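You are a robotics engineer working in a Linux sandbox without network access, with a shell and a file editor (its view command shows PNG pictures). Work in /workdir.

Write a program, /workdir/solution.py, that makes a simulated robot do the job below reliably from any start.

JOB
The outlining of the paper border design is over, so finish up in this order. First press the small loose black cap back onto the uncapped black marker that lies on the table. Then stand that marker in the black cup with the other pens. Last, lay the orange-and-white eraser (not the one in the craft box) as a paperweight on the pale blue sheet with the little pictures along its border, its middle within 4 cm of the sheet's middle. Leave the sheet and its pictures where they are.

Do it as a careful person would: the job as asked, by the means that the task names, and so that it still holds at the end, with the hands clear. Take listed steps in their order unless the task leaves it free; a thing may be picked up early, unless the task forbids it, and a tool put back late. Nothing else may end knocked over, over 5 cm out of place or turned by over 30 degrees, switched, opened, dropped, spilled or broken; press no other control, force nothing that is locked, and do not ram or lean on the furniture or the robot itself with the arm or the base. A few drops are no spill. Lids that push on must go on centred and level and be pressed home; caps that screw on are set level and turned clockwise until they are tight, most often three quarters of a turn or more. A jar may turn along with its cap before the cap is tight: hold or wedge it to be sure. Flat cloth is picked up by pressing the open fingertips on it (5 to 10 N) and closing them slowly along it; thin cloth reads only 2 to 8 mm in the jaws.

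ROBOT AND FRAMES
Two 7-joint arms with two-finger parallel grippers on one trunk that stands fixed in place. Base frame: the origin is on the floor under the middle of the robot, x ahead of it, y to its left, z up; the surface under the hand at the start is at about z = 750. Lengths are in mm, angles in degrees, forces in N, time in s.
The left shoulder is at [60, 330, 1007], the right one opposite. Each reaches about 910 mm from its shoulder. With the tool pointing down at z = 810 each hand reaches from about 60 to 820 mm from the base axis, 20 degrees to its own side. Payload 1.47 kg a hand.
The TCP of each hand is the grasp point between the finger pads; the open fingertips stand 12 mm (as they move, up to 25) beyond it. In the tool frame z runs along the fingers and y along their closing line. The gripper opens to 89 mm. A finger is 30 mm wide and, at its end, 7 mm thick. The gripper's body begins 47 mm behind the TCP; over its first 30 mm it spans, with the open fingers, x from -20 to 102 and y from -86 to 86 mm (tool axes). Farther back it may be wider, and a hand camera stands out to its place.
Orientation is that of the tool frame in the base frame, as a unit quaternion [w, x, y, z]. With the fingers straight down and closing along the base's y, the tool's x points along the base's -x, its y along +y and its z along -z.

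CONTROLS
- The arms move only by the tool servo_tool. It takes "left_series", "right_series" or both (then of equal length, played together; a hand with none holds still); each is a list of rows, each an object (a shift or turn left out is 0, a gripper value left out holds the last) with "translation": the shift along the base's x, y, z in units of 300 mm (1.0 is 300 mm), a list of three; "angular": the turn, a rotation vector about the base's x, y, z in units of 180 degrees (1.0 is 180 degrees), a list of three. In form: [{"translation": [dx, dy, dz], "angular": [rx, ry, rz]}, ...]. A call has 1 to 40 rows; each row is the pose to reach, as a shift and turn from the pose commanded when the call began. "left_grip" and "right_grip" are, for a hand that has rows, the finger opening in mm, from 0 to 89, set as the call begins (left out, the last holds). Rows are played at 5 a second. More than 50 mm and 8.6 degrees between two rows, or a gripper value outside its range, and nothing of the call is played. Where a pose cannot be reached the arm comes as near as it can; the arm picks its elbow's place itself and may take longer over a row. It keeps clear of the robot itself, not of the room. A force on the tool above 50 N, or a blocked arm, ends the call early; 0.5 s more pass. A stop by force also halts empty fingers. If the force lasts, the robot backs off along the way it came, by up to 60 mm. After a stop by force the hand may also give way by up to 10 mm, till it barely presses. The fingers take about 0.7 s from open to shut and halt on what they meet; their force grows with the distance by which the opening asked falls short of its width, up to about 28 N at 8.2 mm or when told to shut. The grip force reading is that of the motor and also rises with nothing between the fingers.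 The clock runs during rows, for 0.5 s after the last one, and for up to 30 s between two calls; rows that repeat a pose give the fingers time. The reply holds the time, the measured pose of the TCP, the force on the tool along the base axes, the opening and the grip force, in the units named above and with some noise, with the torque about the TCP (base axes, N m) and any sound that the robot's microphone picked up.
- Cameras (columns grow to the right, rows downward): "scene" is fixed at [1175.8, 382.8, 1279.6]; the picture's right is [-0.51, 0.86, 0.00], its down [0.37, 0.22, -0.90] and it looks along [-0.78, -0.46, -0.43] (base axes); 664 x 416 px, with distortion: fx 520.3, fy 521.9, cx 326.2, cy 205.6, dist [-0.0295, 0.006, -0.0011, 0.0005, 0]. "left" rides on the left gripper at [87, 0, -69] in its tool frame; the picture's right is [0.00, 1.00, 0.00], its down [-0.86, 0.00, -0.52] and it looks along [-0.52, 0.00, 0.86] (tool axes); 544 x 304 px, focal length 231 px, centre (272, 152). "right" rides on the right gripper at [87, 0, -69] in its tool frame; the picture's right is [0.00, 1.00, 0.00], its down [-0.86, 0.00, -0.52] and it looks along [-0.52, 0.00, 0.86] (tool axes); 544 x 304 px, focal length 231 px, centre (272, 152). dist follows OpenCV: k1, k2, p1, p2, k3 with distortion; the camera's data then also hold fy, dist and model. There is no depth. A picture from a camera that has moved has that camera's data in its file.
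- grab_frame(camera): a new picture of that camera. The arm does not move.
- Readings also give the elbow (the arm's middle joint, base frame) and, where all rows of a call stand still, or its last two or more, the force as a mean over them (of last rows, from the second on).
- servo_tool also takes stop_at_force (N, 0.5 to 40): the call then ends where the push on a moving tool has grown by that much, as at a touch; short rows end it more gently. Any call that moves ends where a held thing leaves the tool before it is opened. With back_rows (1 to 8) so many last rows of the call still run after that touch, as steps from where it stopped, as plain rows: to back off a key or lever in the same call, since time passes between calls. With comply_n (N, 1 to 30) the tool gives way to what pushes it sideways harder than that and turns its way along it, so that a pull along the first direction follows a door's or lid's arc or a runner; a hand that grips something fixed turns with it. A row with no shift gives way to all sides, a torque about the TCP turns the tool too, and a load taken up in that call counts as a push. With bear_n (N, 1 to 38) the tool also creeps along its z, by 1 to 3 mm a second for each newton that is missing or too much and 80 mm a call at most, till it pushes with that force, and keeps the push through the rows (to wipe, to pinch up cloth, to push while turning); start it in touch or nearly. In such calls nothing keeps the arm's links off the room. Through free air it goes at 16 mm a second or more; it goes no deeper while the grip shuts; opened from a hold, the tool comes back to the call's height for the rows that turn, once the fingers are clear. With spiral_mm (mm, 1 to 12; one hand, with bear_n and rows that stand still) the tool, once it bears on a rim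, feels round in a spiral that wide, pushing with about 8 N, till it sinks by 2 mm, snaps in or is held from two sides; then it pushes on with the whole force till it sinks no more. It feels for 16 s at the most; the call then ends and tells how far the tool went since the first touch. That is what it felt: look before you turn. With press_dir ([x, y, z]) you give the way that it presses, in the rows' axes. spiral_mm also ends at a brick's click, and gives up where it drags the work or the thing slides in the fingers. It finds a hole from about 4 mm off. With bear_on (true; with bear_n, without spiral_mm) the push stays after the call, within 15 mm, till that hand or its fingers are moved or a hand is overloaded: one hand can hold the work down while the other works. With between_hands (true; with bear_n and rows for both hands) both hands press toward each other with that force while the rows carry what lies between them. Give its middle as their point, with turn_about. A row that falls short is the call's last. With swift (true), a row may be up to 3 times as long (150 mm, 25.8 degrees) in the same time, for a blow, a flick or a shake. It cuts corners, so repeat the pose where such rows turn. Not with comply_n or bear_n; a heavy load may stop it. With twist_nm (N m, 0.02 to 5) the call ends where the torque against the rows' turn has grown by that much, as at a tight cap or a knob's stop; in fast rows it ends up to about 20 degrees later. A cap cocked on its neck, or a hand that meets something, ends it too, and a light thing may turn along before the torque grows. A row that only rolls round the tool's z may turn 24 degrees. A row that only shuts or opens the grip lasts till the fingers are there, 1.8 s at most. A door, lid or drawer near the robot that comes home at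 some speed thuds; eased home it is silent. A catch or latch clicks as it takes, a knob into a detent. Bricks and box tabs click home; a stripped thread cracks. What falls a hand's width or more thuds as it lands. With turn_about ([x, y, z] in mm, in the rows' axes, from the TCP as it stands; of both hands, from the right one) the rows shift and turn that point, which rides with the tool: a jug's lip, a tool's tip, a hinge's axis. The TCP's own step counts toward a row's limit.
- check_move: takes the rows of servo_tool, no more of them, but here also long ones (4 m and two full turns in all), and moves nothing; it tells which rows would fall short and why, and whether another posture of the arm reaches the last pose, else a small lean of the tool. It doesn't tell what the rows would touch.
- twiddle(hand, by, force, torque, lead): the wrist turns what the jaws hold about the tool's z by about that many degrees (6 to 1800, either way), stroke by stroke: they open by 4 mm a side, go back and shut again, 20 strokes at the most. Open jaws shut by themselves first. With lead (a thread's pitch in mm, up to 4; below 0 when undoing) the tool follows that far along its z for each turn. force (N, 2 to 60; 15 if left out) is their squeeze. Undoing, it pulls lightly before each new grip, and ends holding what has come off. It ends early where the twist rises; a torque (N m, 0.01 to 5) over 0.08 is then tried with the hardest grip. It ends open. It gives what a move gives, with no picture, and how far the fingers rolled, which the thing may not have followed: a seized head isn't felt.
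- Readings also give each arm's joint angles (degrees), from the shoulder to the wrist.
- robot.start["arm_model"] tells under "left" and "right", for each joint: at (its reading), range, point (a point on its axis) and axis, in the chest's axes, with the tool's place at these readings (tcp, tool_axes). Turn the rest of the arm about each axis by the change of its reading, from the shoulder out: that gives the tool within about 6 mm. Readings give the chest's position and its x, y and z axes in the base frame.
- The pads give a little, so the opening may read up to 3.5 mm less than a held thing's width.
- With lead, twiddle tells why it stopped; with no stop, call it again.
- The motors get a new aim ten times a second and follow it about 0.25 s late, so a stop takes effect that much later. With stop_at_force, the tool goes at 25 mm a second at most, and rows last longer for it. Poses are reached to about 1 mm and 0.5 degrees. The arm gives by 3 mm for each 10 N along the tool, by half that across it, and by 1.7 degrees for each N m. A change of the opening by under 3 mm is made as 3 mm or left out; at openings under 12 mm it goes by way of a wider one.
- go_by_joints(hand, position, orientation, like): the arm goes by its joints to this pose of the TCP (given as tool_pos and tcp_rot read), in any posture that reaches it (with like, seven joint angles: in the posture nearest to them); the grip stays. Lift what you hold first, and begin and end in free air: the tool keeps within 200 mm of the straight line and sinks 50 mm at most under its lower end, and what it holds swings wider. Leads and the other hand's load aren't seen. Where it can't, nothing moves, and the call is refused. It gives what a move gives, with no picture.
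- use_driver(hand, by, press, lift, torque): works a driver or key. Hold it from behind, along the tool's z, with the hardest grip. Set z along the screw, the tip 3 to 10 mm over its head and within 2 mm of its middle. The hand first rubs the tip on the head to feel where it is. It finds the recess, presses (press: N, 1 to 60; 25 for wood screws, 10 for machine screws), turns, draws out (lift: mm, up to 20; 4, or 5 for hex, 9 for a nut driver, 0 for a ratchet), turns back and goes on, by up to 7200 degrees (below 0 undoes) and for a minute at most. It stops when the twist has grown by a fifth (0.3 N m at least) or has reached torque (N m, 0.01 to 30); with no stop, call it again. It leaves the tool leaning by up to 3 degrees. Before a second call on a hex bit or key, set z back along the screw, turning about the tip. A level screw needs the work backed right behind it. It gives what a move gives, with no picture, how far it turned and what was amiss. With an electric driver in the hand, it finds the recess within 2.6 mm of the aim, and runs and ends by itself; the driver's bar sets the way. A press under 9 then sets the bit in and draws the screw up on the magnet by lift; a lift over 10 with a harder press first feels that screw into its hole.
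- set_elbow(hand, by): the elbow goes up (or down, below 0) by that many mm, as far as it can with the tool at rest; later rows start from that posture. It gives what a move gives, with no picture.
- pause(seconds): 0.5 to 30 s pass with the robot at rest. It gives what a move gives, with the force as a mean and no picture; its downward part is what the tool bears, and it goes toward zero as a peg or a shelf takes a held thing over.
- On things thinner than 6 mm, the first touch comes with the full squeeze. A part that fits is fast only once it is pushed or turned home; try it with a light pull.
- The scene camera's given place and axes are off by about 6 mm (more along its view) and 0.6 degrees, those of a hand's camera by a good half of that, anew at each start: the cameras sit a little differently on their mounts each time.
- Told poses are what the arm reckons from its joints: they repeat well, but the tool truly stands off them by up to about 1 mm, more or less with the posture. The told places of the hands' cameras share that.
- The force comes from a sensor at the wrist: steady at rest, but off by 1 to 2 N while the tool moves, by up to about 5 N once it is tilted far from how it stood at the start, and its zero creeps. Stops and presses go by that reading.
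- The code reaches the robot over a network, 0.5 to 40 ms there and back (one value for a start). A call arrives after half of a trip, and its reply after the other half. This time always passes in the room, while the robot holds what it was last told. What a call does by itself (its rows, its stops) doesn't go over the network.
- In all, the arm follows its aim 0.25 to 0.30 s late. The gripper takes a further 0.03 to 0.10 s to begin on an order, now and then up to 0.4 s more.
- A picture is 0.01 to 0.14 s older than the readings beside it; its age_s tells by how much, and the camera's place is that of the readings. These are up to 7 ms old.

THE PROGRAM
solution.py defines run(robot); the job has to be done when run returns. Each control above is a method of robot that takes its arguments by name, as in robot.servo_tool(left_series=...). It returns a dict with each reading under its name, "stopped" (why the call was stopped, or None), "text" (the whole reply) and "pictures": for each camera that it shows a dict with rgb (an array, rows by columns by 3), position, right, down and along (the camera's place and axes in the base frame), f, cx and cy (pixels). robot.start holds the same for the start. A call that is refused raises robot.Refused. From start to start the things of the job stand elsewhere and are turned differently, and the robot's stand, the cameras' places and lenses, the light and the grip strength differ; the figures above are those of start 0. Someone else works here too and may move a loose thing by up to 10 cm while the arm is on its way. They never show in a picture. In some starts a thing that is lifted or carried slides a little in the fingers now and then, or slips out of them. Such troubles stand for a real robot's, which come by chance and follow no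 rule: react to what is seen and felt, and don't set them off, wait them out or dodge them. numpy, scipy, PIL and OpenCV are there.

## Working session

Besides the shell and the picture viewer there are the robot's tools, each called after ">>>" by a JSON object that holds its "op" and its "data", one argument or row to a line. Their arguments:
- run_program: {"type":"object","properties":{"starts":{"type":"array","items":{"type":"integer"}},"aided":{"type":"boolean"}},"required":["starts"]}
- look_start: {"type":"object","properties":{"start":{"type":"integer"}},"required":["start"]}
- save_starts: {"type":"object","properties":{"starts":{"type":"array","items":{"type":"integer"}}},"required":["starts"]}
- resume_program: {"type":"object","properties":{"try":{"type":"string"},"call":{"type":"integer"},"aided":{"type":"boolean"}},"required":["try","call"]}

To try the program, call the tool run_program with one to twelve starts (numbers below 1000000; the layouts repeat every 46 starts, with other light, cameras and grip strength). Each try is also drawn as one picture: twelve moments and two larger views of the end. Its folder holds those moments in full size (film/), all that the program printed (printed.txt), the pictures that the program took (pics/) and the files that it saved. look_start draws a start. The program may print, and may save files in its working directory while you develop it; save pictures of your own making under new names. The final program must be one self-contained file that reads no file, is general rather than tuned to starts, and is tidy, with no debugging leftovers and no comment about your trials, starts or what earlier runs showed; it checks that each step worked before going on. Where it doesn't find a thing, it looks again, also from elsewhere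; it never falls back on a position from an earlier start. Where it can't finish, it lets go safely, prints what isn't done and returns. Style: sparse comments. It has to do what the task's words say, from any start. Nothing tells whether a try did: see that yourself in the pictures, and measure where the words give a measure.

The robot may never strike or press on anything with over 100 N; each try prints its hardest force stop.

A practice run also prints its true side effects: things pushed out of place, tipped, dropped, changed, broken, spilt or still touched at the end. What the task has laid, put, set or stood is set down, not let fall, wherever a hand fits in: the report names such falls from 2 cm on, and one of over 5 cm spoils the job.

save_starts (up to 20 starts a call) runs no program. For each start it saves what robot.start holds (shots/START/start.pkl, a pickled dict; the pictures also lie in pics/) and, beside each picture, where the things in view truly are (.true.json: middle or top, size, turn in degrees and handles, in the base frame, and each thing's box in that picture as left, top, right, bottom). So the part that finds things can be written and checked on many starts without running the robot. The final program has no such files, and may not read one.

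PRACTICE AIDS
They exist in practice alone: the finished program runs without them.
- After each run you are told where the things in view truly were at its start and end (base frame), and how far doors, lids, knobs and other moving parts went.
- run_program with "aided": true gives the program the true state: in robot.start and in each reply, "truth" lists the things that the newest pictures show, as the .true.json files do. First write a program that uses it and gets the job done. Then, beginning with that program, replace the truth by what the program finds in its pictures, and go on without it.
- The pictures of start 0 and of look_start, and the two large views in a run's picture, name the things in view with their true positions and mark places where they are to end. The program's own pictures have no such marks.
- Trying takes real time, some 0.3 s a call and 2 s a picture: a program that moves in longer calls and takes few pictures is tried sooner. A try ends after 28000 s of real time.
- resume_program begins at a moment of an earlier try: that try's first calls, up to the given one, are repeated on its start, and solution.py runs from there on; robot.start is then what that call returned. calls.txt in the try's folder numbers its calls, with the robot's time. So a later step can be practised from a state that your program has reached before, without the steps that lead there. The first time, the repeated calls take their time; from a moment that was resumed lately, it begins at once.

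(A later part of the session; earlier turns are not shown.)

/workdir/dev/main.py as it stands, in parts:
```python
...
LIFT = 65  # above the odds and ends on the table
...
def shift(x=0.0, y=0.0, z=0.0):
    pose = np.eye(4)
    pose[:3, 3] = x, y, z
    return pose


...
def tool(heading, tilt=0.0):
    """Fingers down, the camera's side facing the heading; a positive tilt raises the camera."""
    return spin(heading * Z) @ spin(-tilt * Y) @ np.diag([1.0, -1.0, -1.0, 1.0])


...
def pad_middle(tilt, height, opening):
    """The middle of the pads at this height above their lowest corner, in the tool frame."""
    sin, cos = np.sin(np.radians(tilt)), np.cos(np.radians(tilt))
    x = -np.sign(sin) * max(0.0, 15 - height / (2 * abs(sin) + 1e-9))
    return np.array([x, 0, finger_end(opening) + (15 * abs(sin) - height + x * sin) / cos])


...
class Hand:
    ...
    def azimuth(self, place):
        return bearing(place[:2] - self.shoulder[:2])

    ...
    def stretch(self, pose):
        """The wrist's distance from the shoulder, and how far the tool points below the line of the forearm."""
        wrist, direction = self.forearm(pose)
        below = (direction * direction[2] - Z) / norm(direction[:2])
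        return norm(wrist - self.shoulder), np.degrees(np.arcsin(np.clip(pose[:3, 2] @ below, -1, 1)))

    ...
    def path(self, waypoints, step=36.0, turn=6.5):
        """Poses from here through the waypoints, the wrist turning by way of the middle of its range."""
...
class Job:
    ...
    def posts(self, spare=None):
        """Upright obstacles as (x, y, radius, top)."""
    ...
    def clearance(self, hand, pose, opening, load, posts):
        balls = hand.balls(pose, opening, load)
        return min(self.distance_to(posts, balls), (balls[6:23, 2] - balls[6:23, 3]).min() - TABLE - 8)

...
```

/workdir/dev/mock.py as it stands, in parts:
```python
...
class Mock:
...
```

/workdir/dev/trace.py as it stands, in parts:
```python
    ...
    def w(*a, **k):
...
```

```bash
cd /workdir && sed -n 860,1360p dev/main.py
```

```text
            hand.centre_elbow()
        for waypoints in islice(self.routes(hand, goal, opening or hand.opening), 3):
            if hand.reaches(hand.path(waypoints + list(then))):
                hand.go(*waypoints, grip=opening)
                return True
        return False

    def make_way(self, hand, poses):
        """Takes the other hand out of the way of these poses."""
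        other = self.other(hand)
        needed = np.vstack([hand.balls(pose, 60, hand.load) for pose in poses])
        if gap_between(needed, other.balls(other.pose, other.opening, other.load)) < 60:
            self.park(other, needed)

    def park(self, hand, needed=None):
        """Takes the hand out to its own side; a load stays low and over the table."""
        options = []
        for x, y, z in product((350, 430), range(-200, 481, 60), (870, 950, 1030) if hand.load else (1030, 1100)):
            place = np.array([x, hand.sign * y, z], float)
            pose = shift(*place) @ tool(hand.azimuth(place))
            cost = self.strain(hand, [pose], hand.opening, hand.load) + apart(hand.pose, pose)[0] / 200
            if needed is not None:
                cost += max(0, 90 - gap_between(needed, hand.balls(pose, hand.opening, hand.load))) / 8
            if hand.load:
                cost += max(0, 130 - self.table_room(place)) / 40 + (z - 870) / 80
            else:
                cost += max(0, 400 - y) / 50
            options.append((cost, pose))
        for cost, pose in sorted(options, key=lambda option: option[0])[:4]:
            if cost < np.inf and self.travel(hand, pose, alone=False):
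                return

    def table_room(self, places):
        """Distance from each place to the nearest part of the table that is not bare."""
        room = 5 * cv2.distanceTransform(self.bare_table.reshape(160, 200).astype(np.uint8), cv2.DIST_L2, 5)
        return View.sample(room, (np.asarray(places)[..., 1::-1] - [-400, 150]) / 5)

    # ---- picking up and putting down

    def choose_grasps(self, hand, thing, extra_cost):
        options = []
        for grasp in grasps(hand, thing):
            poses = [grasp.pose, grasp.hover, shift(z=LIFT) @ grasp.pose]
            cost = grasp.cost + self.strain(hand, poses, grasp.opening, spare=thing.shape.name)
            cost += 3 * sum(close(grasp.pose, failed, 6, 8) for failed in self.failed_grasps)
            if cost < np.inf:
                options.append(grasp._replace(cost=cost + extra_cost(hand, thing, grasp)))
        return sorted((grasp for grasp in options if grasp.cost < np.inf), key=lambda grasp: grasp.cost)

    def pick(self, hand, name, extra_cost):
        """Takes a thing from where it was last seen; tells whether there was a way to."""
        thing = self.known[name]
        for _ in range(5):
            options = self.choose_grasps(hand, thing, extra_cost)[:8]
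            grasp = next((g for g in options if self.travel(hand, g.hover, g.opening, [g.pose])), None)
            if grasp is None:
                return False
            found = self.spot(self.look(hand), name)
            if not found:
                raise Setback(f'the {name} is not where it was')
            before, thing = thing, found[0]
            self.known[name] = thing
            if thing.shape is before.shape and close(thing.pose, before.pose, 8, 8):
                self.take(hand, thing, grasp._replace(pose=thing.pose @ inv(before.pose) @ grasp.pose))
                return True
        raise Setback(f'the {name} does not stay in one place')

    def take(self, hand, thing, grasp):
        name = thing.shape.name
        hand.go(grasp.hover)
        blocked = hand.feel(shift(z=8) @ grasp.pose, force=4)
        if not blocked:
            touched = hand.feel(shift(z=0 if thing.shape.upright else -7) @ grasp.pose, step=1.5)
            blocked = touched and hand.pose[2, 3] > grasp.pose[2, 3] + 2.5
            if touched and not blocked:
                hand.nudge((2.5 if thing.shape is ERASER else 0.8) * Z)
        if not blocked:
            seen = fit_resting(self.look(hand), thing)
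            if seen.match > 0.35 and close(seen.pose, thing.pose, 5, 8):
                hand.set_jaws(0)
                if abs(hand.opening - grasp.width) < 3.5:
                    hand.load = Thing(thing.shape, inv(hand.pose) @ thing.pose)
                    hand.go(shift(z=LIFT) @ hand.pose)
                    return
                hand.set_jaws(grasp.opening)
        self.failed_grasps.append(grasp.pose)
        hand.go(shift(z=10) @ hand.pose, grasp.hover)
        raise Setback(f'the fingers did not get round the {name}')

    def placements(self, hand, load, goals):
        """The (cost, hand pose) pairs that would set the load down at the goals, best first."""
        options = []
        relative = [spin(roll * X) @ inv(load.pose) for roll in (0, 180)]
        for cost, goal in goals:
            pose = min((goal @ each for each in relative), key=lambda pose: pose[2, 2] > 0)
            if norm(pose[:3, 3] - 247 * pose[:3, 2] - hand.shoulder) < WRIST_REACH + 76:
                poses = [pose, shift(z=LIFT) @ pose, shift(z=15) @ pose @ shift(z=-50)]
                options.append((cost + self.strain(hand, poses, load.shape.width + 22, spare=load.shape.name), pose))
        return sorted((option for option in options if option[0] < np.inf), key=lambda option: option[0])

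    def put_down(self, hand, goals, load=None):
        """Sets the load down; with `load` given, the table turns it in the jaws until it lies like that."""
        load = load or hand.load
        for _, pose in self.placements(hand, load, goals)[:8]:
            ends = load.shape.balls()[[0, -1], :3]
            sag = max(carry(pose @ load.pose, ends) - carry(pose @ hand.load.pose, ends), key=lambda end: end[2])
            first, second = (shift(*sag * [a, a, b] + 10 * Z) @ pose for a, b in ((1.4, 1), (0.4, 0.7)))
            if not self.travel(hand, shift(z=LIFT - 10) @ first, then=[pose]):
                continue
            if hand.feel(first) and hand.pose[2, 3] > first[2, 3] + 10:
                hand.go(shift(z=LIFT - 10) @ first)
                continue
            if sag[2] > 5:
                hand.feel(second, shift(z=3) @ pose, force=15)
            hand.feel(shift(z=-8) @ pose, force=2.5, step=1.5)
            self.known[load.shape.name] = Thing(load.shape, pose @ load.pose)
            hand.set_jaws(min(hand.opening + 18, 89))
            hand.go(shift(z=15) @ hand.pose, shift(z=15) @ hand.pose @ shift(z=-50))
            return
        raise Setback(f'there is no way to set the {load.shape.name} down')

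    def free_places(self, shape):
        """Poses for a thing on open parts of the table, with their costs."""
        spots, posts, places = box(range(320, 561, 40), range(-120, 321, 40), [TABLE]), self.posts(shape.name), []
        room = np.minimum(self.table_room(spots), [self.distance_to(posts, np.append(s, 0)[None]) - 40 for s in spots])
        costs = np.maximum(130 - room, 0) / 20 + norm(spots - [420, 80, TABLE], axis=1) / 150 + 100 * (room < 25)
        for _ in range(5):
            i = costs.argmin()
            places += [(costs[i], shape.resting(*spots[i, :2], yaw)) for yaw in range(0, 360, 30) if costs[i] < 100]
            costs[norm(spots - spots[i], axis=1) < 90] = 100
        return places

    def fetch(self, name, users, goals=None):
        """One of the hands takes a thing as the next step needs it, first moving it to a better place if need be."""
        shape, costs = self.known[name].shape, {}

        def cost_of_placing(hand, thing, grasp, places):
            load = Thing(thing.shape, inv(grasp.pose) @ thing.pose)
            key = hand, id(places), tuple(load.pose.round(2).flat)
            if key not in costs:
                costs[key] = min((cost for cost, _ in self.placements(hand, load, places)), default=np.inf)
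            return costs[key]

        def cost_of_use(hand, thing, grasp):
            return np.inf if not grasp.ready else cost_of_placing(hand, thing, grasp, goals) if goals else 0

        def cost_of_moving(hand, thing, grasp):
            return cost_of_placing(hand, thing, grasp, handy)

        def ranked(hands, thing, extra_cost):
            best = [(self.choose_grasps(hand, thing, extra_cost)[:1], hand) for hand in hands]
            return sorted(((grasp[0].cost, hand) for grasp, hand in best if grasp), key=lambda option: option[0])

        for _, hand in ranked(users, self.known[name], cost_of_use):
            if self.pick(hand, name, cost_of_use):
                return hand
        handy = [(cost + use, pose) for cost, pose in self.free_places(shape)
                 for use, _ in ranked(users, Thing(shape, pose), cost_of_use)[:1]]
        movers = [hand for _, hand in ranked(self.link.hands, self.known[name], cost_of_moving)]
        for hand in sorted(movers, key=lambda hand: hand.load is not None):
            self.let_go(hand)
            if self.pick(hand, name, cost_of_moving):
                self.put_down(hand, handy)
                raise Setback(f'the {name} had to be moved to a better place first')
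        raise Setback(f'there is no way to take the {name}')

    def let_go(self, hand):
        """Sets down on the table whatever the hand holds."""
        if not hand.load:
            return
        load, pads = hand.load, (finger_end(11) - 5) * Z
        if load.shape.name == 'marker':
            pinch = carry(inv(load.pose), pads)[0]
            load = Thing(load.shape, shift(*pads) @ tool(180 * (load.pose[0, 0] < 0)) @ shift(-pinch))
        self.put_down(hand, self.free_places(load.shape), load)

    # ---- capping

    HANGING = shift(-8, 0, finger_end(12)) @ spin(65 * Y) @ shift(15 - DOME)  # the marker, held by its cap

    @staticmethod
    def facing(marker, x):
        """The right hand's pose on the marker's axis, pointing at it, with its fingertips at x."""
        return marker @ shift(x) @ spin(90 * X) @ spin(-90 * Y) @ shift(z=-finger_end(0))

    def cap_ahead(self, marker, gap):
        """The right hand's pose that brings the cap's mouth this far before the marker's tip."""
        return marker @ shift(TIP + gap - MOUTH) @ spin(90 * X) @ inv(self.right.load.pose)

    def capping_strain(self, marker):
        """How awkward it is for the two arms to work on the marker in this pose."""
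        left, right = self.left, self.right
        holding, regrasp = marker @ inv(left.load.pose), marker @ spin(90 * X) @ inv(self.HANGING)
        poses = [self.facing(marker, TIP + 35), self.facing(marker, DOME - 10), regrasp, shift(z=60) @ regrasp]
        if right.load:
            poses += [self.cap_ahead(marker, gap) for gap in (-27, 30)]
        if min(gap_between(left.balls(holding, 11), right.balls(pose, 34)) for pose in poses[:3] + poses[4:]) < 0:
            return np.inf
        return self.strain(left, [holding], 35, left.load) + self.strain(right, poses, 35)

    def meeting_places(self):
        """Poses for the marker, tip up and to the right, at which both hands have room and a plain background."""
        left, right, options = self.left, self.right, []
        for x, y, z, heading, tilt in product((330, 400), range(0, 241, 60), (920, 970, 1020), (-115, -95), (60, 72)):
            marker = shift(x, y, z) @ tool(heading, tilt) @ shift(-TIP)
            holding, watching = marker @ inv(left.load.pose), self.facing(marker, TIP + 35)
            cost = self.capping_strain(marker)
            if cost == np.inf:
                continue
            for hand, pose, stations in ((left, holding, (45, 80)), (right, watching, (-60, 60))):
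                eye = carry(pose, hand.mount[:3, 3])
                for point in carry(marker, box(stations, [0], [0])):
                    behind = eye + (point - eye) * (TABLE - eye[2]) / min(point[2] - eye[2], -1)
                    cost += 2 * ramp(self.table_room(behind), 45, 10) + 2 * self.hidden(point, behind)
            options.append((cost + norm([x - 360, y - 60, 2 * (z - 890)]) / 150, marker))
        return [marker for _, marker in sorted(options, key=lambda option: option[0])]

    def meet(self):
        left, right = self.left, self.right
        for hand in self.link.hands:
            if hand.load:
                hand.load = Thing(hand.load.shape, squared(hand.load.pose))
        for marker in self.meeting_places()[:6]:
            watching = self.facing(marker, TIP + 35)
            if (self.travel(right, watching @ shift(z=-50), None if right.load else 34)
                    and self.travel(left, marker @ inv(left.load.pose), alone=False)):
                return
        raise Setback('the hands find no place to meet')

    def measure_marker(self):
        """Both cameras find out how the left hand holds the marker, and whether it is capped."""
        left, right = self.left, self.right
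        right.go(self.facing(left.held.pose, TIP + 35))
        views = [self.look(left), self.look(right)]
        if right.load:
            for view in views:
                view.open = view.without([CAP_BODY], right.held.pose, 6)
        pose = fit_held(views, left.held, inv(left.load.pose)[0, 3])
        left.load = Thing(left.load.shape, left.load.pose @ spin(60 * Y) if pose is None else inv(left.pose) @ pose)
        if not -24 < left.load.pose[0, 3] < 0 or self.capping_strain(left.held.pose) == np.inf:
            right.go(right.pose @ shift(z=-50))
            self.let_go(left)
            raise Setback('the marker has shifted too far in the fingers')
        return left.held.pose

    def line_up(self, marker):
        """Brings the cap's mouth right before the tip, as the left camera sees them."""
        left, right = self.left, self.right
        right.go(self.cap_ahead(marker, 25))
        for gap in (12, 6, 6, 6):
            right.go(self.cap_ahead(marker, gap))
            view = self.look(left)
            again = fit([view], BARE.parts, marker, np.array([3, 0.3, 0.3, 0, 0.3, 0.3]))
            if again.match < 0.45 or not close(again.pose, marker, 2.5, 2):
                raise Setback('the marker has slid in the fingers')
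            cap = fit_held([view], right.held, 8)
            if cap is None:
                right.go(right.pose @ shift(z=-50))
                self.let_go(right)
                raise Setback('the cap cannot be made out in the hand')
            right.load = Thing(right.load.shape, squared(inv(right.pose) @ cap))
            if close(right.pose, self.cap_ahead(marker, 6), 1.0, 2.5):
                return

    def push(self, direction, limit, stroke):
        """The right hand presses on in small steps, easing any side load, until the cap snaps home."""
        left, right = self.left, self.right
        right.nudge(0 * direction)
        rest, start = right.force, right.pose[:3, 3] - left.pose[:3, 3]
        self.link.sounds = ''
        for _ in range(45):
            load = right.force - rest
            pressure = -load @ direction
            gone = (right.pose[:3, 3] - left.pose[:3, 3] - start) @ direction
            if 'snap' in self.link.sounds or pressure > limit - 1 or gone > stroke:
                break
            aside = np.clip(0.35 * (load + pressure * direction), -0.8, 0.8)
            right.nudge(direction * min(3, (limit - pressure) / STIFFNESS) + aside)
        self.snapped = 'snap' in self.link.sounds
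        self.ease(direction, rest)

    def ease(self, direction, rest):
        """Takes the load off between the hands without pulling."""
        for _ in range(6):
            pressure = (rest - self.right.force) @ direction
            if abs(pressure) < 1.5:
                return
            self.right.nudge(-direction * np.clip(0.6 * pressure / STIFFNESS, -10, 10))

    def put_cap_on(self, marker):
        left, right = self.left, self.right
        inward = -marker[:3, 0]
        try:
            self.line_up(marker)
            self.push(inward, 22, 6 + TIP - SEAT - MOUTH + 3)
            depth = TIP - carry(inv(left.held.pose) @ right.held.pose, MOUTH * X)[0]
            if depth < 12:
                raise Setback('the cap does not go over the tip')
        except Setback:
            if apart(left.pose, right.pose)[0] < 130:
                right.go(shift(*-45 * inward) @ right.pose)
            raise
        right.set_jaws(34)
        left.load = Thing(CAPPED, left.load.pose)
        self.known.pop('cap', None)
        right.go(shift(*-35 * inward) @ right.pose)

    def press_home(self, marker):
        """Presses on the cap's top with the shut fingertips."""
        self.right.go(self.facing(marker, DOME + 30), grip=0)
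        self.right.go(self.facing(marker, DOME + 20))
        self.push(-marker[:3, 0], 38, 34)
        self.right.go(self.facing(marker, DOME + 30), grip=34)

    def hand_over(self, marker):
        """The right hand takes the marker by its cap, if that stands a light pull."""
        left, right = self.left, self.right
        outward = marker[:3, 0]
        grip = marker @ spin(90 * X) @ inv(self.HANGING)
        right.go(shift(*30 * outward) @ grip, grip, grip=34)
        right.nudge(0 * outward)
        rest = right.force
        right.set_jaws(0)
        if not 9.5 < right.opening < 15:
            right.set_jaws(34)
            right.go(shift(*45 * outward) @ grip)
            raise Setback('the fingers did not get round the cap')
        self.ease(-outward, rest)
        slack = right.force
        right.nudge(2.5 * outward)
        fast = (slack - right.force) @ outward > 1.2
        right.nudge(-2.5 * outward)
        if not fast:
            self.snapped = False
            right.set_jaws(34)
            right.go(shift(*45 * outward) @ grip)
            raise Setback('the cap is not fast')
        right.load = Thing(CAPPED, squared(inv(right.pose) @ left.held.pose))
        left.set_jaws(34)
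        left.go(left.pose @ shift(z=-60))
        right.go(shift(z=60) @ right.pose)

    def cap_marker(self):
        """Ends with the capped marker hanging from the right hand."""
        left, right = self.left, self.right
        if not left.load:
            if self.locate(left, 'marker').shape is BARE:
                self.snapped = False
            self.fetch('marker', [left])
        if left.load.shape is BARE and not right.load:
            self.locate(right, 'cap')
            self.fetch('cap', [right])
        self.meet()
        marker = self.measure_marker()
        if left.load.shape is BARE:
            self.put_cap_on(marker)
            marker = self.measure_marker()
        if not self.snapped:
            self.press_home(marker)
            marker = self.measure_marker()
        self.hand_over(marker)

    # ---- the cup

    def hanging(self, place, height, turn, lean):
        """The right hand's pose that has the marker's butt at this height over a place, its top leaning back."""
        marker = tool(self.right.azimuth(place) + turn, lean) @ spin(90 * Y) @ shift(67)
        return shift(*place[:2], height) @ marker @ inv(self.right.load.pose)

    def hang_over(self, place, by_camera=False):
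        """Brings the marker's butt, or else the camera, above a place; gives the turn and the lean."""
        right, options = self.right, []
        for turn, lean in product(range(-60, 61, 20), (0, 6, 12, 18, 24)):
            pose = self.hanging(place, PEN_TOPS + 12, turn, lean)
            if by_camera:
                pose = shift(*(place - carry(pose, right.mount[:3, 3]))[:2]) @ pose
            options.append((self.strain(right, [pose], 13) + abs(turn) / 100 + lean / 5, pose, turn, lean))
        for cost, pose, turn, lean in sorted(options, key=lambda option: option[0])[:5]:
            if cost < np.inf and self.travel(right, pose):
                return turn, lean
        raise Setback('the marker cannot be brought over the cup')

    def check_hanging(self):
        """Looks at the cup and at how the marker hangs; gives the view and whether the marker was made out."""
        right = self.right
        view = self.look(right)
        cups = self.spot(view, 'cup')
        if not cups:
            self.locate(right, 'cup')
            raise Setback('the cup is not where it was')
        self.known['cup'] = cups[0]
        pose = fit_held([view], right.held, DOME - 8, 0.5)
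        if pose is not None:
            right.load = Thing(CAPPED, inv(right.pose) @ pose)
        return view, pose is not None

    def stand_in_cup(self):
        right = self.right
        for back in (60, 110, 160):
            cup = self.known['cup']
            self.hang_over(cup.place - back * spin(right.azimuth(cup.place) * Z)[:3, 0], by_camera=True)
            if self.check_hanging()[1]:
                break
        self.hang_over(self.known['cup'].place, by_camera=True)
        view, _ = self.check_hanging()
        spot = free_spot(view, self.known['cup'])
        for dx, dy in ((0, 0), (5, 0), (0, 5), (-5, 0), (0, -5)):
            turn, lean = self.hang_over(spot + [dx, dy, 0])
            above, below = right.pose, self.hanging(spot + [dx, dy, 0], CUP_FLOOR, turn, lean / 3)
            if not right.feel(shift(z=18) @ below):
                right.feel(shift(z=-10) @ below, force=2.5, step=1.5)
            if right.pose[2, 3] < below[2, 3] + 20:
                right.set_jaws(22)
                self.known.pop('marker', None)
                right.go(shift(z=40) @ right.pose, shift(z=90) @ right.pose @ shift(z=-15))
                return
            right.go(above)
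        raise Setback('the marker finds no room in the cup')

    def marker_in_cup(self):
        """Whether the table round the cup shows no marker or cap."""
        view = self.look_at(self.right, self.known['cup'].place, 330)
        for name in ('marker', 'cap'):
            for thing in self.spot(view, name)[:1] if view else []:
                near = self.look_at(self.right, thing.place, 240)
                if near and self.spot(near, name):
                    self.known[name] = thing
                    return False
        return True

    def put_marker_away(self):
        if not (self.right.load and self.right.load.shape is CAPPED):
            self.cap_marker()
        self.todo = self.todo[-2:]
        self.stand_in_cup()
        if not self.marker_in_cup():
            raise Setback('the marker is not in the cup')
        self.todo = self.todo[-1:]

    # ---- the eraser

    def on_sheet(self):
        """Poses for the eraser at or near the sheet's middle."""
        middle = self.known['sheet'].place
        offsets = [(0, 0), (-10, 0)] + [carry(spin(angle * Z), 20 * X)[:2] for angle in range(0, 360, 45)]
        return [(norm(offset) / 10, ERASER.resting(*middle[:2] + offset, yaw))
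                for offset in offsets for yaw in range(0, 360, 15)]

    def lay_eraser(self):
        hand = next((hand for hand in self.link.hands if hand.load), None)
        if hand is None:
            sheet = self.locate(self.right, 'sheet')
            if norm((self.locate(self.right, 'eraser').place - sheet.place)[:2]) < 30:
                self.todo = []
                return
            hand = self.fetch('eraser', self.link.hands, self.on_sheet())
        self.put_down(hand, self.on_sheet())

    # ---- all of it

    def work(self):
        self.survey()
        setbacks = Counter()
        while max(setbacks.values(), default=0) < 7 and setbacks.total() < 30:
            try:
                if 'cup' not in self.known:
                    self.locate(self.right, 'cup')
                if len(self.todo) > 1:
                    self.put_marker_away()
                elif self.todo:
                    self.lay_eraser()
                else:
                    return
            except Setback as setback:
                setbacks[str(setback)] += 1
                print(f'Trying again: {setback}.')
        raise Stuck('too many setbacks')

    def withdraw(self):
        for hand in self.link.hands:
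            for step in (self.let_go, self.park):
                try:
                    step(hand)
                except Setback as setback:
                    print(f'While withdrawing: {setback}.')


def run(robot):
    job = Job(robot)
    try:
        job.work()
    except Stuck as reason:
        print(f'Stopping: {reason}.')
    job.withdraw()
    print('Not done: ' + '; '.join(job.todo) + '.' if job.todo else 'Done.')
```

```bash
cd /workdir && cat dev/mock.py dev/trace.py dev/build.sh dev/tr.sh dev/t4.py dev/ed.py dev/kin.py dev/lib.py
```

```text
"""Kinematic stand-in for the robot, to test the planning offline."""
import sys, time, io, contextlib, collections; sys.path.insert(0,'/workdir/dev')
import main as M
from main import *
from kin import Arm
from lib import load, truth, one
np.set_printoptions(suppress=True, precision=0, linewidth=200)
class Refused(Exception): pass
def Tof(p,R): T=np.eye(4); T[:3,:3]=R; T[:3,3]=p; return T
class Mock:
    Refused=Refused
    def __init__(s,n,seed,slip,move):
        s.start=load(n); s.rng=np.random.default_rng(seed); s.slip=slip; s.move=move; s.log=[]; s.calls=0
        s.arm={h:Arm(s.start['arm_model'][h],np.array([0,0,1007.])) for h in ('left','right')}
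        s.q={h:np.array(s.start[h+'_joint angles']) for h in s.arm}; s.open={h:89. for h in s.arm}; s.held={h:None for h in s.arm}
        T=truth(n); s.w={}
        def c(name):
            if one(T,name): return one(T,name)['centre']
            return np.add(c('permanent marker'),{'permanent marker cap':[13,-180,0],'border sheet':[400,-336,0]}[name])
        s.w['marker']=Thing(BARE,BARE.resting(*c('permanent marker')[:2],0))
        s.w['cap']=Thing(STANDING_CAP,STANDING_CAP.resting(*c('permanent marker cap')[:2],0))
        s.w['cup']=Thing(CUP,CUP.resting(*c('pen cup')[:2],0))
        e=one(T,'eraser'); s.w['eraser']=Thing(ERASER,ERASER.resting(*e['centre'][:2],[v for k,v in e.items() if 'turn' in k or 'yaw' in k][0]))
        s.w['sheet']=Thing(SHEET,SHEET.resting(*c('border sheet')[:2],4))
        sh=s.w['sheet'].place; s.edge=(sh[0]-590,sh[1]-160); s.incup=False; s.stats=collections.defaultdict(float); s.stats['cup']=999; s.stats['hands']=999; s.anchor=None; s.carried=0
    def T(s,h): p,R,_,_=s.arm[h].fk(s.q[h]); return Tof(p,R)
    def reply(s,stopped=None):
        r=dict(stopped=stopped,text='',clock=0)
        for h in s.arm:
            T=s.T(h); x,y,z,w=Rotation.from_matrix(T[:3,:3]).as_quat()
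            r.update({h+'_tool_pos':list(T[:3,3]),h+'_tcp_rot':[w,x,y,z],h+'_gripper_width':s.open[h],h+'_joint angles':list(s.q[h]),h+'_wrist_force':[0,0,0]})
        if s.anchor is not None: r['right_wrist_force']=list(-1.1*(s.T('right')[:3,3]-s.anchor))
        return r
    def poses(s,h,rows):
        T=s.T(h); out=[]
        for r in rows:
            P=spin(np.array(r['angular'])*180)@T; P[:3,3]=T[:3,3]+300*np.array(r['translation']); out.append(P)
        return out
    def check_move(s,**k):
        (key,rows),=k.items(); h=key[:-7]; q=s.q[h]; s.calls+=1
        assert len(rows)<=40
        for P in s.poses(h,rows):
            q,e=s.arm[h].ik(P[:3,3],P[:3,:3],q,0,30)
            if e>3: s.stats['short']+=1; s.log.append(f'short {h} {q.round()}'); return dict(text='short')
        return dict(text='every row is in reach')
    def land(s,name,shape,p,spread):
        for _ in range(200):
            a=s.rng.uniform(0,6.3); d=s.rng.uniform(0.2,1)*spread; x,y=p[0]+d*np.cos(a),p[1]+d*np.sin(a); sh=s.w['sheet'].place
            t=Thing(shape,shape.resting(x,y,s.rng.uniform(0,360))); pts=carry(t.pose,shape.balls()[:,:3])
            ok=x>s.edge[0]+20 and y>s.edge[1]+20 and x<sh[0]+100 and not(x>sh[0]-130 and y>sh[1]+110)
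            for k,o in s.w.items():
                if k not in(name,'sheet'):
                    op=carry(o.pose,o.shape.balls()[:,:3]); ok&=norm(pts[:,None,:2]-op[:,:2],axis=2).min()>(45 if k=='cup' else 25)+(35 if name=='cup' else 0)
            if ok: break
        s.w[name]=t; s.log.append(f'LAND {name} {t.place} {bearing(t.pose[:3,0]):.0f}')
    def grip(s,h,g):
        T=s.T(h); o='left' if h=='right' else 'right'
        if g>0:
            if s.held[h]:
                t=Thing(s.held[h].shape,T@s.held[h].pose); s.held[h]=None; s.anchor=None; name=t.shape.name
                if s.held[o] and s.held[o].shape.name=='marker' and norm(s.T(o)[:3,3]-T[:3,3])<130:
                    if name=='cap': s.held[o]=Thing(CAPPED,s.held[o].pose)
                elif name=='marker' and norm((t.place-s.w['cup'].place)[:2])<25: s.incup=True
                else:
                    assert t.place[2]<775,('dropped',name,t.place)
                    s.w[name]=Thing(t.shape,t.shape.resting(*t.place[:2],bearing(t.pose[:3,0])))
            s.open[h]=g; return
        if s.held[h]: return
        s.open[h]=0; pad=carry(T,15*Z)
        cands=dict(s.w)
        if s.held[o]: cands['other']=Thing(s.held[o].shape,s.T(o)@s.held[o].pose)
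        for k,t in cands.items():
            if k in('cup','sheet'): continue
            if norm(carry(t.pose,t.shape.balls()[:,:3])-pad,axis=1).min()<20:
                s.held[h]=Thing(t.shape,inv(T)@t.pose); s.open[h]=61 if t.shape is ERASER and abs(s.held[h].pose[1,0])>.7 else t.shape.width
                if k=='other': s.anchor=T[:3,3]
                else: del s.w[k]
                return
    def audit(s,h):
        q=s.q[h]; st=s.stats; st['q3']=max(st['q3'],abs(q[2])); st['q5']=max(st['q5'],abs(q[4])); st['q7']=max(st['q7'],abs(q[6]))
        T=s.T(h); b=gripper_balls(s.open[h]); _,_,P,A=s.arm[h].fk(q)
        B=np.vstack([np.column_stack([carry(T,b[:,:3]),b[:,3]]),[(*(P[4]-a*A[4]*np.sign(A[4]@(P[4]-P[3]))+c*A[5]*(1 if h=='left' else -1)),r) for a,c,r in ARM_BALLS]])
        x,y,_=s.w['cup'].place
        st['cup']=min(st['cup'],Job.distance_to(np.array([(x,y,38,795),(x,y,46,870),(x,y,56,900)]),B)) if not(s.held[h] and s.held[h].shape is CAPPED or s.incup and norm((T[:3,3]-s.w['cup'].place)[:2])<25) else st['cup']
        s.__dict__[h+'B']=B
        if hasattr(s,'leftB') and hasattr(s,'rightB'): st['hands']=min(st['hands'],gap_between(s.leftB,s.rightB))
    def servo_tool(s,stop_at_force=None,**k):
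        s.calls+=1; h='left' if 'left_series' in k else 'right'; rows=k[h+'_series']; assert len(rows)<=40
        if h+'_grip' in k: s.grip(h,k[h+'_grip'])
        last=s.T(h)
        for P in s.poses(h,rows):
            d,a=apart(P,last); last=P
            if d>50 or a>8.6: raise Refused(f'row too long {d} {a}')
            s.q[h],e=s.arm[h].ik(P[:3,3],P[:3,:3],s.q[h],0,30); s.audit(h); T=s.T(h)
            if s.held[h] and s.anchor is None:
                s.carried+=d
                if not stop_at_force and s.rng.random()<s.slip*d:
                    t=s.held[h]; s.held[h]=None; s.open[h]=0
                    s.land(t.shape.name,LYING_CAP if t.shape.name=='cap' else t.shape,(T@t.pose)[:3,3],110); return s.reply('left the tool')
            if stop_at_force:
                low=carry(T,np.vstack(fingers(s.open[h])))[:,2].min()
                if s.held[h]: low=min(low,carry(T@s.held[h].pose,np.vstack(s.held[h].shape.parts))[:,2].min()-(12 if s.held[h].shape is ERASER else 0.5))
                if low<750.3: return s.reply('touch')
        if not any(s.held.values()) and len(rows)>6 and not stop_at_force and s.rng.random()<s.move:
            name=s.rng.choice([k for k in s.w if k not in('sheet','cup')] or ['none'])
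            if name in s.w and norm((s.w[name].place-s.w['sheet'].place)[:2])>50: s.land(name,s.w[name].shape,s.w[name].place,100)
        return s.reply()
    def go_by_joints(s,hand,position,orientation,like):
        s.calls+=1; T=s.T(hand); q,e=s.arm[hand].ik(T[:3,3],T[:3,:3],like,0,100)
        if e>1: s.stats['refused']+=1; raise Refused('no')
        q0=s.q[hand]; dev=0
        for t in np.linspace(0,1,7): s.q[hand]=q0+t*(q-q0); s.audit(hand); dev=max(dev,apart(s.T(hand),T)[0])
        s.stats['dev']=max(s.stats['dev'],dev); s.stats['resets']+=1; s.log.append(f'reset {hand} {q0.round()} {q.round()} dev {dev:.0f}')
        return s.reply()
class Eye:
    def __init__(s,hand): s.T=hand.pose@hand.mount; s.open=1
    def without(s,*a): return 1
    def sees(s,p):
        l=carry(inv(s.T),p); return l[2]>20 and abs(l[0]/l[2])<1.1 and abs(l[1]/l[2])<.62 and l[2]<700
def patch(R):
    def look(self,hand): R.calls+=1; return Eye(hand)
    def spot(self,view,name):
        t=R.w.get(name)
        if t is None: return []
        if isinstance(view,Eye) and (not view.sees(t.place) or name!='sheet' and self.hidden(view.T[:3,3],t.place) and self.distance_to(self.posts()[:3],np.linspace([*view.T[:3,3],0],[*t.place,0],20))<1): return []
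        return [t]
    Job.look=look; Job.spot=spot
    M.fit_resting=lambda view,thing: Fit(R.w[thing.shape.name].pose if thing.shape.name in R.w else thing.pose,1,1,1)
    M.fit_held=lambda views,thing,pivot,least=0: thing.pose
    M.fit=lambda views,parts,start,*a,**k: Fit(start,1,0 if len(parts)>4 else 1,1)
    M.free_spot=lambda view,cup: cup.place
    def push(self,direction,limit,stroke):
        self.right.go(shift(*direction*(stroke-8))@self.right.pose); self.snapped=True
    Job.push=push
    def travel(self,hand,goal,*a,**k):
        r=_travel(self,hand,goal,*a,**k); l,h=lean_and_heading(goal); R.log.append(f'travel {hand.side} {goal[:3,3]} h{h:.0f} l{norm(l):.0f} {r} {R.q[hand.side].round()}'); R.stats['noroute']+=not r; return r
    Job.travel=travel
_travel=Job.travel
def trial(n,seed=0,slip=0,move=0,show=False):
    R=Mock(n,seed,slip,move); patch(R); out=io.StringIO(); t=time.process_time()
    class Tee(io.StringIO):
        def write(s,x):
            if x.strip(): R.log.append('PRINT '+x.strip())
            return super().write(x)
    out=Tee()
    with contextlib.redirect_stdout(out):
        try: M.run(R)
        except Exception as e:
            import traceback; print('CRASH',traceback.format_exc()[-400:])
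    off=norm((R.w['eraser'].place-R.w['sheet'].place)[:2]) if 'eraser' in R.w else -1
    ok=R.incup and 0<=off<40 and not any(R.held.values())
    msgs=collections.Counter(l.replace('Trying again: ','').replace('the ','') for l in out.getvalue().splitlines() if l!='Done.')
    if show: print('\n'.join(R.log))
    return ok,f"{n}/{seed} {'ok' if ok else 'FAIL'} off{off:.0f} calls{R.calls} cpu{time.process_time()-t:.0f} carry{R.carried:.0f} "+' '.join(f'{k}{v:.0f}' for k,v in R.stats.items() if v)+' '+'; '.join(f'{v}x {k}' for k,v in msgs.items()),dict(R.stats),msgs
def _t(a): return trial(*a)
if __name__=='__main__':
    a=sys.argv[1:]
    if a[0]=='one': print(trial(int(a[1]),int(a[2]),float(a[3]),float(a[4]),True)[1])
    else:
        from multiprocessing import Pool
        jobs=[(n,seed*100+n,float(a[2]),float(a[3])) for seed in eval(a[1]) for n in eval(a[0])]
        with Pool(2) as p: res=p.map(_t,jobs,1)
        open('/workdir/dev/mock.out','w').write('\n'.join(r[1] for r in res))
        for ok,text,st,_ in res:
            if not ok or st['cup']<3 or st['hands']<0 or st['q5']>110 or st['q3']>80: print(text[:420])
        print(sum(r[0] for r in res),'of',len(res),{k:round(max(r[2].get(k,0) for r in res)) for k in ('q3','q5','q7','dev','short','noroute')},sum((r[3] for r in res),collections.Counter()).most_common(12))


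# ---- development trace
import functools as _ft, time as _time, traceback as _tb
np.set_printoptions(suppress=True, precision=1, linewidth=200)
_J = {}
def _fmt(a):
    if isinstance(a, Hand): return a.side
    if isinstance(a, Thing): return f'<{[k for k,v in globals().items() if v is a.shape][0]} {a.place} y{bearing(a.pose[:3,0]):.0f}>'
    if isinstance(a, Grasp): return f'<G c{a.cost:.1f} {_fmt(a.pose)} w{a.width}>'
    if isinstance(a, np.ndarray) and a.shape == (4, 4):
        l, h = lean_and_heading(a); return f'[{a[:3,3]} h{h:.0f} l{norm(l):.0f}]'
    if isinstance(a, Fit): return f'Fit({a.pose[:3,3]} {a.seen:.2f} {a.match:.2f} {a.weakest:.2f})'
    if isinstance(a, (list, tuple)): return '(' + ' '.join(_fmt(x) for x in a[:2]) + (f' +{len(a)-2})' if len(a) > 2 else ')')
    if isinstance(a, View): return f'view{getattr(a,"n","")}'
    if callable(a): return 'fn'
    return f'{a:.1f}' if isinstance(a, float) else str(a)
def _log(*a):
    with open('trace.txt', 'a') as f: print(f'{_J.get("n",0):3d}', *a, file=f)
def _wrap(owner, name, before=False):
    fn = getattr(owner, name) if owner else globals()[name]
    @_ft.wraps(fn)
    def w(*a, **k):
        args = ' '.join(_fmt(x) for x in (a[1:] if owner is Job else a))
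        if before: _log('>', name, args)
        try: r = fn(*a, **k)
        except (Setback, Stuck) as e:
            if not getattr(e, 'told', 0): _log('!!', name, e); e.told = 1
            raise
        if not before: _log(' ', name, args, '=', _fmt(r))
        return r
    setattr(owner, name, w) if owner else globals().__setitem__(name, w)
for _n in 'locate take put_down meet line_up put_cap_on press_home hand_over stand_in_cup marker_in_cup park measure_marker'.split(): _wrap(Job, _n, True)
for _n in 'spot travel'.split(): _wrap(Job, _n)
_wrap(Hand, 'feel'); _wrap(None, 'free_spot')
_fh = fit_held
def fit_held(views, thing, pivot, least=0.6):
    p = _fh(views, thing, pivot, least)
    r = fit(views, thing.shape.parts, thing.pose if p is None else p, np.array([5, .6, 3, 0, 5, .7]), pivot=pivot)
    d = inv(thing.pose) @ r.pose
    _log('  fit_held', _fmt(views), _fmt(thing), 'ok' if p is not None else 'NONE', 'd', carry(d, pivot * X) - pivot * X, turn_of(d), f'{r.seen:.2f} {r.match:.2f}')
    return p
_nudge = Hand.nudge
def _n2(self, offset):
    _nudge(self, offset); R = self.pose[:3, :3]
    _log('  nudge', self.side, R.T @ offset, 'F', R.T @ self.force, self.link.readings.get('heard', ''))
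Hand.nudge = _n2
class _Robot:
    def __init__(s, r): s.r, s.start, s.Refused, s.log = r, r.start, r.Refused, []
    def __getattr__(s, name):
        def call(**k):
            _J['n'] = _J.get('n', 0) + 1
            try: r = getattr(s.r, name)(**k)
            except s.r.Refused as e: _log('  REFUSED', name, e); raise
            if name == 'check_move' and 'every row' not in r['text']: _log('  check:', r['text'][:260].replace('\n', ' '))
            if name == 'servo_tool' and (r['stopped'] or r.get('heard')) and 'stop_at_force' not in k: _log('  stopped:', r['stopped'], r.get('heard'))
            if name in ('servo_tool', 'set_elbow', 'go_by_joints'):
                for h in ('left', 'right'):
                    q = np.array(r[h + '_joint angles'])
                    if np.abs(q - _J.get(h, 0)).max() > 8: _J[h] = q; _log('      q', h, np.round(q).astype(int), name if name != 'servo_tool' else '')
            return r
        return call
_look = Job.look
def _look2(self, hand):
    v = _look(self, hand); v.n = _J['n']
    _J.setdefault('views', {})[v.n] = dict(side=hand.side, camera=hand.pose @ hand.mount, known={k: (t.shape.name, t.pose) for k, t in self.known.items()},
        hands={h.side: (h.pose, h.opening, h.load and ([k for k, x in globals().items() if x is h.load.shape][0], h.load.pose)) for h in self.link.hands})
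    return v
Job.look = _look2
_run = run
def run(robot):
    import pickle
    t = _time.process_time()
    try: _run(_Robot(robot))
    except Exception: _log(_tb.format_exc()); raise
    finally:
        pickle.dump(_J.get('views'), open('views.pkl', 'wb')); print('cpu', round(_time.process_time() - t), 'calls', _J.get('n'))
#!/bin/sh
cd /workdir
if [ "$1" = clean ]; then cp dev/main.py solution.py; else cat dev/main.py dev/trace.py > solution.py; fi
python -c "import solution" && echo built
#!/bin/sh
# short trace: dev/tr.sh RUN [from] [to]
d=$(ls -d /workdir/runs/$1* | tail -1)
awk -v a=${2:-0} -v b=${3:-9999} '$1+0>=a && $1+0<=b' $d/trace.txt | grep -v "${SKIP:-  q \|nudge}" | cut -c1-${W:-170}
import sys; sys.path.insert(0,'dev')
from mock import *
def search(n):
    R=Mock(n,0,0,0); job=Job(R); job.known=dict(cup=R.w['cup']); posts=job.posts(); mid=R.w['sheet'].place
    out=[]
    for hand in job.link.hands:
        res=[]
        az=hand.azimuth(mid)
        for tilt,hd,(ox,oy) in product(range(15,56,5),range(-75,76,10),product(range(-40,41,10),repeat=2)):
            if np.hypot(ox,oy)>42: continue
            pose=shift(mid[0]+ox,mid[1]+oy,756)@tool(az+hd,tilt)@shift(*-pad_middle(tilt,3.5,22))
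            r,b=hand.stretch(pose)
            if r>640 or b<3: continue
            res.append((job.clearance(hand,pose,40,None,posts),np.hypot(ox,oy),tilt,hd,ox,oy,r,b))
        res=np.array(res)
        for lim in (21,32,42):
            k=res[res[:,1]<lim] if len(res) else []
            if len(k): out.append(f'{n} {hand.side} {lim} {k[k[:,0].argmax()]}')
    return out
if __name__=='__main__':
    from multiprocessing import Pool
    for o in Pool(2).map(search,(14,17,4,39,1,25)): print('\n'.join(o))
def edit(*pairs, path='/workdir/dev/main.py'):
    s = open(path).read()
    for a, b in pairs:
        assert s.count(a) == 1, (s.count(a), a[:80])
        s = s.replace(a, b)
    open(path, 'w').write(s)
import numpy as np
from scipy.spatial.transform import Rotation as Rot
class Arm:
    def __init__(s,m,chest):
        s.at=np.array(m['at']); s.lo,s.hi=np.array(m['range']).T; s.P=np.array(m['point'])+chest
        A=np.array(m['axis']); s.A=A/np.linalg.norm(A,axis=1)[:,None]; s.tcp=np.array(m['tcp'])+chest; s.R=np.array(m['tool_axes']).T
        s.K=np.array([[[0,-a[2],a[1]],[a[2],0,-a[0]],[-a[1],a[0],0]] for a in s.A]); s.K2=s.K@s.K
    def fk(s,q):
        t=np.radians(q-s.at); E=np.eye(3)+np.sin(t)[:,None,None]*s.K+(1-np.cos(t))[:,None,None]*s.K2
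        R=np.eye(3); o=np.zeros(3); P=np.empty((7,3)); A=np.empty((7,3))
        for i in range(7):
            P[i]=R@s.P[i]+o; A[i]=R@s.A[i]; R=R@E[i]; o=P[i]-R@s.P[i]
        return R@s.tcp+o,R@s.R,P,A
    def ik(s,p,R,q,margin=5,it=60):
        q=np.array(q,float)
        for _ in range(it):
            t,T,P,A=s.fk(q)
            e=np.r_[p-t,200*Rot.from_matrix(R@T.T).as_rotvec()]
            n=np.linalg.norm(e)
            if n<0.5: break
            J=np.vstack([np.cross(A,t-P).T,200*A.T])
            e*=min(1,80/n)
            for _ in range(2):
                dq=np.degrees(J.T@np.linalg.solve(J@J.T+100*np.eye(6),e))
                st=((q<=s.lo+margin+1e-6)&(dq<0))|((q>=s.hi-margin-1e-6)&(dq>0))
                if not st.any(): break
                J[:,st]=0
            q=np.clip(q+dq,s.lo+margin,s.hi-margin)
        return q,n
import pickle, json, numpy as np, cv2
def load(s):
    return pickle.load(open(f'/workdir/shots/{s}/start.pkl','rb'))
def truth(s):
    out={}
    for c in ('scene','left','right'):
        for t in json.load(open(f'/workdir/shots/{s}/pics/000_{c}.true.json'))['things']:
            k=(t['name'],tuple(t['centre']))
            out.setdefault(k,dict(t,cams={}))['cams'][c]=t.get('box')
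    return list(out.values())
def one(T,name):
    r=[t for t in T if t['name']==name]
    return r[0] if r else None
```

```bash
cd /workdir && sh dev/build.sh && cat > dev/t5.py <<'EOF'
import sys; sys.path.insert(0,'dev')
from mock import *
def search(n):
    R=Mock(n,0,0,0); job=Job(R); job.known=dict(cup=R.w['cup'],sheet=R.w['sheet']); posts=job.posts(); mid=R.w['sheet'].place
    out=[f"{n} cup {R.w['cup'].place} sheet {mid} eraser {R.w['eraser'].place}"]
    for hand in job.link.hands:
        res=[]
        az=hand.azimuth(mid)
        for tilt,hd,(ox,oy) in product(range(15,56,5),range(-75,76,10),product(range(-40,41,10),repeat=2)):
            if np.hypot(ox,oy)>42: continue
            pose=shift(mid[0]+ox,mid[1]+oy,756)@tool(az+hd,tilt)@shift(*-pad_middle(tilt,3.5,22))
            r,b=hand.stretch(pose)
            if r>640 or b<3: continue
            up=shift(z=LIFT)@pose; back=shift(z=15)@pose@shift(z=-50)
            res.append((job.clearance(hand,pose,40,None,posts),np.hypot(ox,oy),tilt,hd,ox,oy,r,b,*hand.stretch(up),job.clearance(hand,up,40,None,posts),*hand.stretch(back),job.clearance(hand,back,40,None,posts)))
        res=np.array(res)
        for lim in (21,32,42):
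            k=res[res[:,1]<lim] if len(res) else []
            if len(k):
                for row in k[np.argsort(-k[:,0])[:2]]: out.append(f'{n} {hand.side} {lim} {row}')
    return out
if __name__=='__main__':
    from multiprocessing import Pool
    for o in Pool(2).map(search,(14,17,4,39)): print('\n'.join(o))
EOF
python dev/t5.py
```

```text
built
14 cup [588. -76. 795.] sheet [ 837. -106.  750.] eraser [544.   7. 756.]
14 left 21 [-11.  20.  55. -15. -20.   0. 640.   3. 632.   6.  -4. 604.  -2.   5.]
14 left 32 [ 16.  32.  55. -25. -30.  10. 637.   6. 629.   8.  33. 604.   2.  48.]
14 left 32 [  2.  28.  50. -15. -20.  20. 638.   9. 630.  11.  21. 602.   4.  25.]
14 left 42 [ 21.  41.  50. -15. -10.  40. 638.  10. 630.  12.  38. 603.   5.  42.]
14 left 42 [ 21.  36.  50. -25. -30.  20. 638.  12. 631.  15.  46. 606.   8.  56.]
14 right 21 [ 31.  20.  20.  -5. -20.   0. 636.  45. 637.  51.  84. 620.  45.  69.]
14 right 21 [ 31.  20.  20.   5. -20.   0. 636.  45. 637.  51.  91. 620.  45.  78.]
14 right 32 [ 31.  20.  20.  15. -20.   0. 638.  46. 639.  52.  96. 623.  46.  87.]
14 right 32 [ 31.  22.  20.  15. -20. -10. 635.  45. 637.  51.  96. 620.  46.  90.]
14 right 42 [ 31.  41.  15. -25. -40. -10. 638.  53. 641.  60.  69. 629.  55.  56.]
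14 right 42 [ 31.  41.  15. -15. -40. -10. 634.  51. 637.  57.  70. 624.  53.  58.]
17 cup [ 704. -132.  795.] sheet [ 837. -106.  750.] eraser [ 500. -213.  756.]
17 left 21 [-14.  20.  55. -15. -20.   0. 640.   3. 632.   6. -14. 604.  -2. -19.]
17 left 32 [  4.  32.  50.  -5. -10.  30. 637.   6. 627.   8.   4. 595.  -1.  -2.]
17 left 32 [ -4.  28.  50. -15. -20.  20. 638.   9. 630.  11.  -4. 602.   4.  -3.]
17 left 42 [ 16.  41.  50. -15. -10.  40. 638.  10. 630.  12.  16. 603.   5.  19.]
17 left 42 [ 12.  41.  45.  -5. -10.  40. 638.  13. 631.  16.  12. 600.   7.   6.]
17 right 21 [  7.  14.  55.  45.  10. -10. 631.  14. 625.  16.   7. 608.  13.  -0.]
17 right 21 [  6.  14.  50.  45.  10. -10. 635.  19. 629.  22.   6. 612.  19.   1.]
17 right 32 [ 18.  28.  55.  45.  20. -20. 639.  16. 632.  18.  20. 616.  15.  13.]
17 right 32 [ 16.  32.  45.  45.  10. -30. 638.  26. 634.  29.  16. 617.  25.   9.]
17 right 42 [ 18.  41.  45.  45.  10. -40. 637.  26. 633.  29.  18. 617.  26.  14.]
17 right 42 [ 18.  28.  55.  45.  20. -20. 639.  16. 632.  18.  20. 616.  15.  13.]
4 cup [655. -78. 795.] sheet [787. -56. 750.] eraser [ 256. -154.  756.]
4 left 21 [ 24.  20.  45. -45.   0.  20. 639.  26. 634.  29.  25. 618.  25.  40.]
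4 left 21 [ 23.  14.  45. -35.  10.  10. 633.  20. 628.  23.  23. 607.  18.  27.]
4 left 32 [ 28.  32.  35. -25.  10.  30. 631.  27. 628.  32.  29. 605.  26.  27.]
4 left 32 [ 26.  22.  40. -35.  10.  20. 637.  27. 633.  30.  28. 613.  25.  32.]
4 left 42 [ 30.  41.  30. -25.  10.  40. 639.  37. 638.  42.  34. 618.  35.  33.]
4 left 42 [ 30.  41.  30. -15.  10.  40. 631.  32. 630.  37.  32. 607.  30.  26.]
4 right 21 [ 21.  20.  50.  55.  20.   0. 639.  25. 634.  27.  27. 623.  25.  24.]
4 right 21 [ 20.  10.  40.  55.  10.   0. 637.  34. 635.  37.  20. 624.  35.  14.]
4 right 32 [ 26.  28.  40.  45.  20. -20. 624.  27. 621.  31.  26. 605.  28.  20.]
4 right 32 [ 26.  28.  30.  45.  20. -20. 639.  41. 639.  46.  27. 625.  42.  22.]
4 right 42 [ 30.  36.  30.  45.  20. -30. 637.  41. 637.  46.  31. 623.  42.  25.]
4 right 42 [ 28.  36.  35.  45.  30. -20. 639.  37. 638.  41.  35. 623.  36.  31.]
39 cup [ 670. -133.  795.] sheet [ 787. -156.  750.] eraser [ 489. -214.  756.]
39 left 21 [-25.  20.  50. -15.   0.  20. 638.   9. 630.  12. -25. 603.   4. -22.]
39 left 21 [-27.  14.  55. -25. -10.  10. 638.   7. 630.   9. -27. 605.   2. -20.]
39 left 32 [-11.  30.  55. -25.   0.  30. 638.   7. 630.   9. -11. 605.   3. -11.]
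39 left 32 [-18.  30.  45. -15.   0.  30. 639.  16. 633.  19. -18. 605.  11. -20.]
39 left 42 [ -5.  41.  50. -15.  10.  40. 637.   9. 629.  12.  -5. 602.   5. -11.]
39 left 42 [ -8.  40.  50. -25.   0.  40. 638.  13. 631.  15.  -8. 606.   9.  -5.]
39 right 21 [ 21.  20.  50.  65.  20.   0. 640.  30. 636.  32.  25. 631.  32.  41.]
39 right 21 [ 21.  14.  50.  65.  10. -10. 631.  29. 627.  31.  21. 623.  31.  42.]
39 right 32 [ 31.  32.  25.  45.  30. -10. 634.  45. 635.  50.  31. 623.  46.  26.]
39 right 32 [ 30.  32.  30.  45.  30. -10. 625.  37. 624.  42.  30. 610.  39.  25.]
39 right 42 [ 31.  36.  25.  45.  30. -20. 633.  44. 634.  50.  33. 622.  46.  30.]
39 right 42 [ 31.  32.  25.  45.  30. -10. 634.  45. 635.  50.  31. 623.  46.  26.]
```

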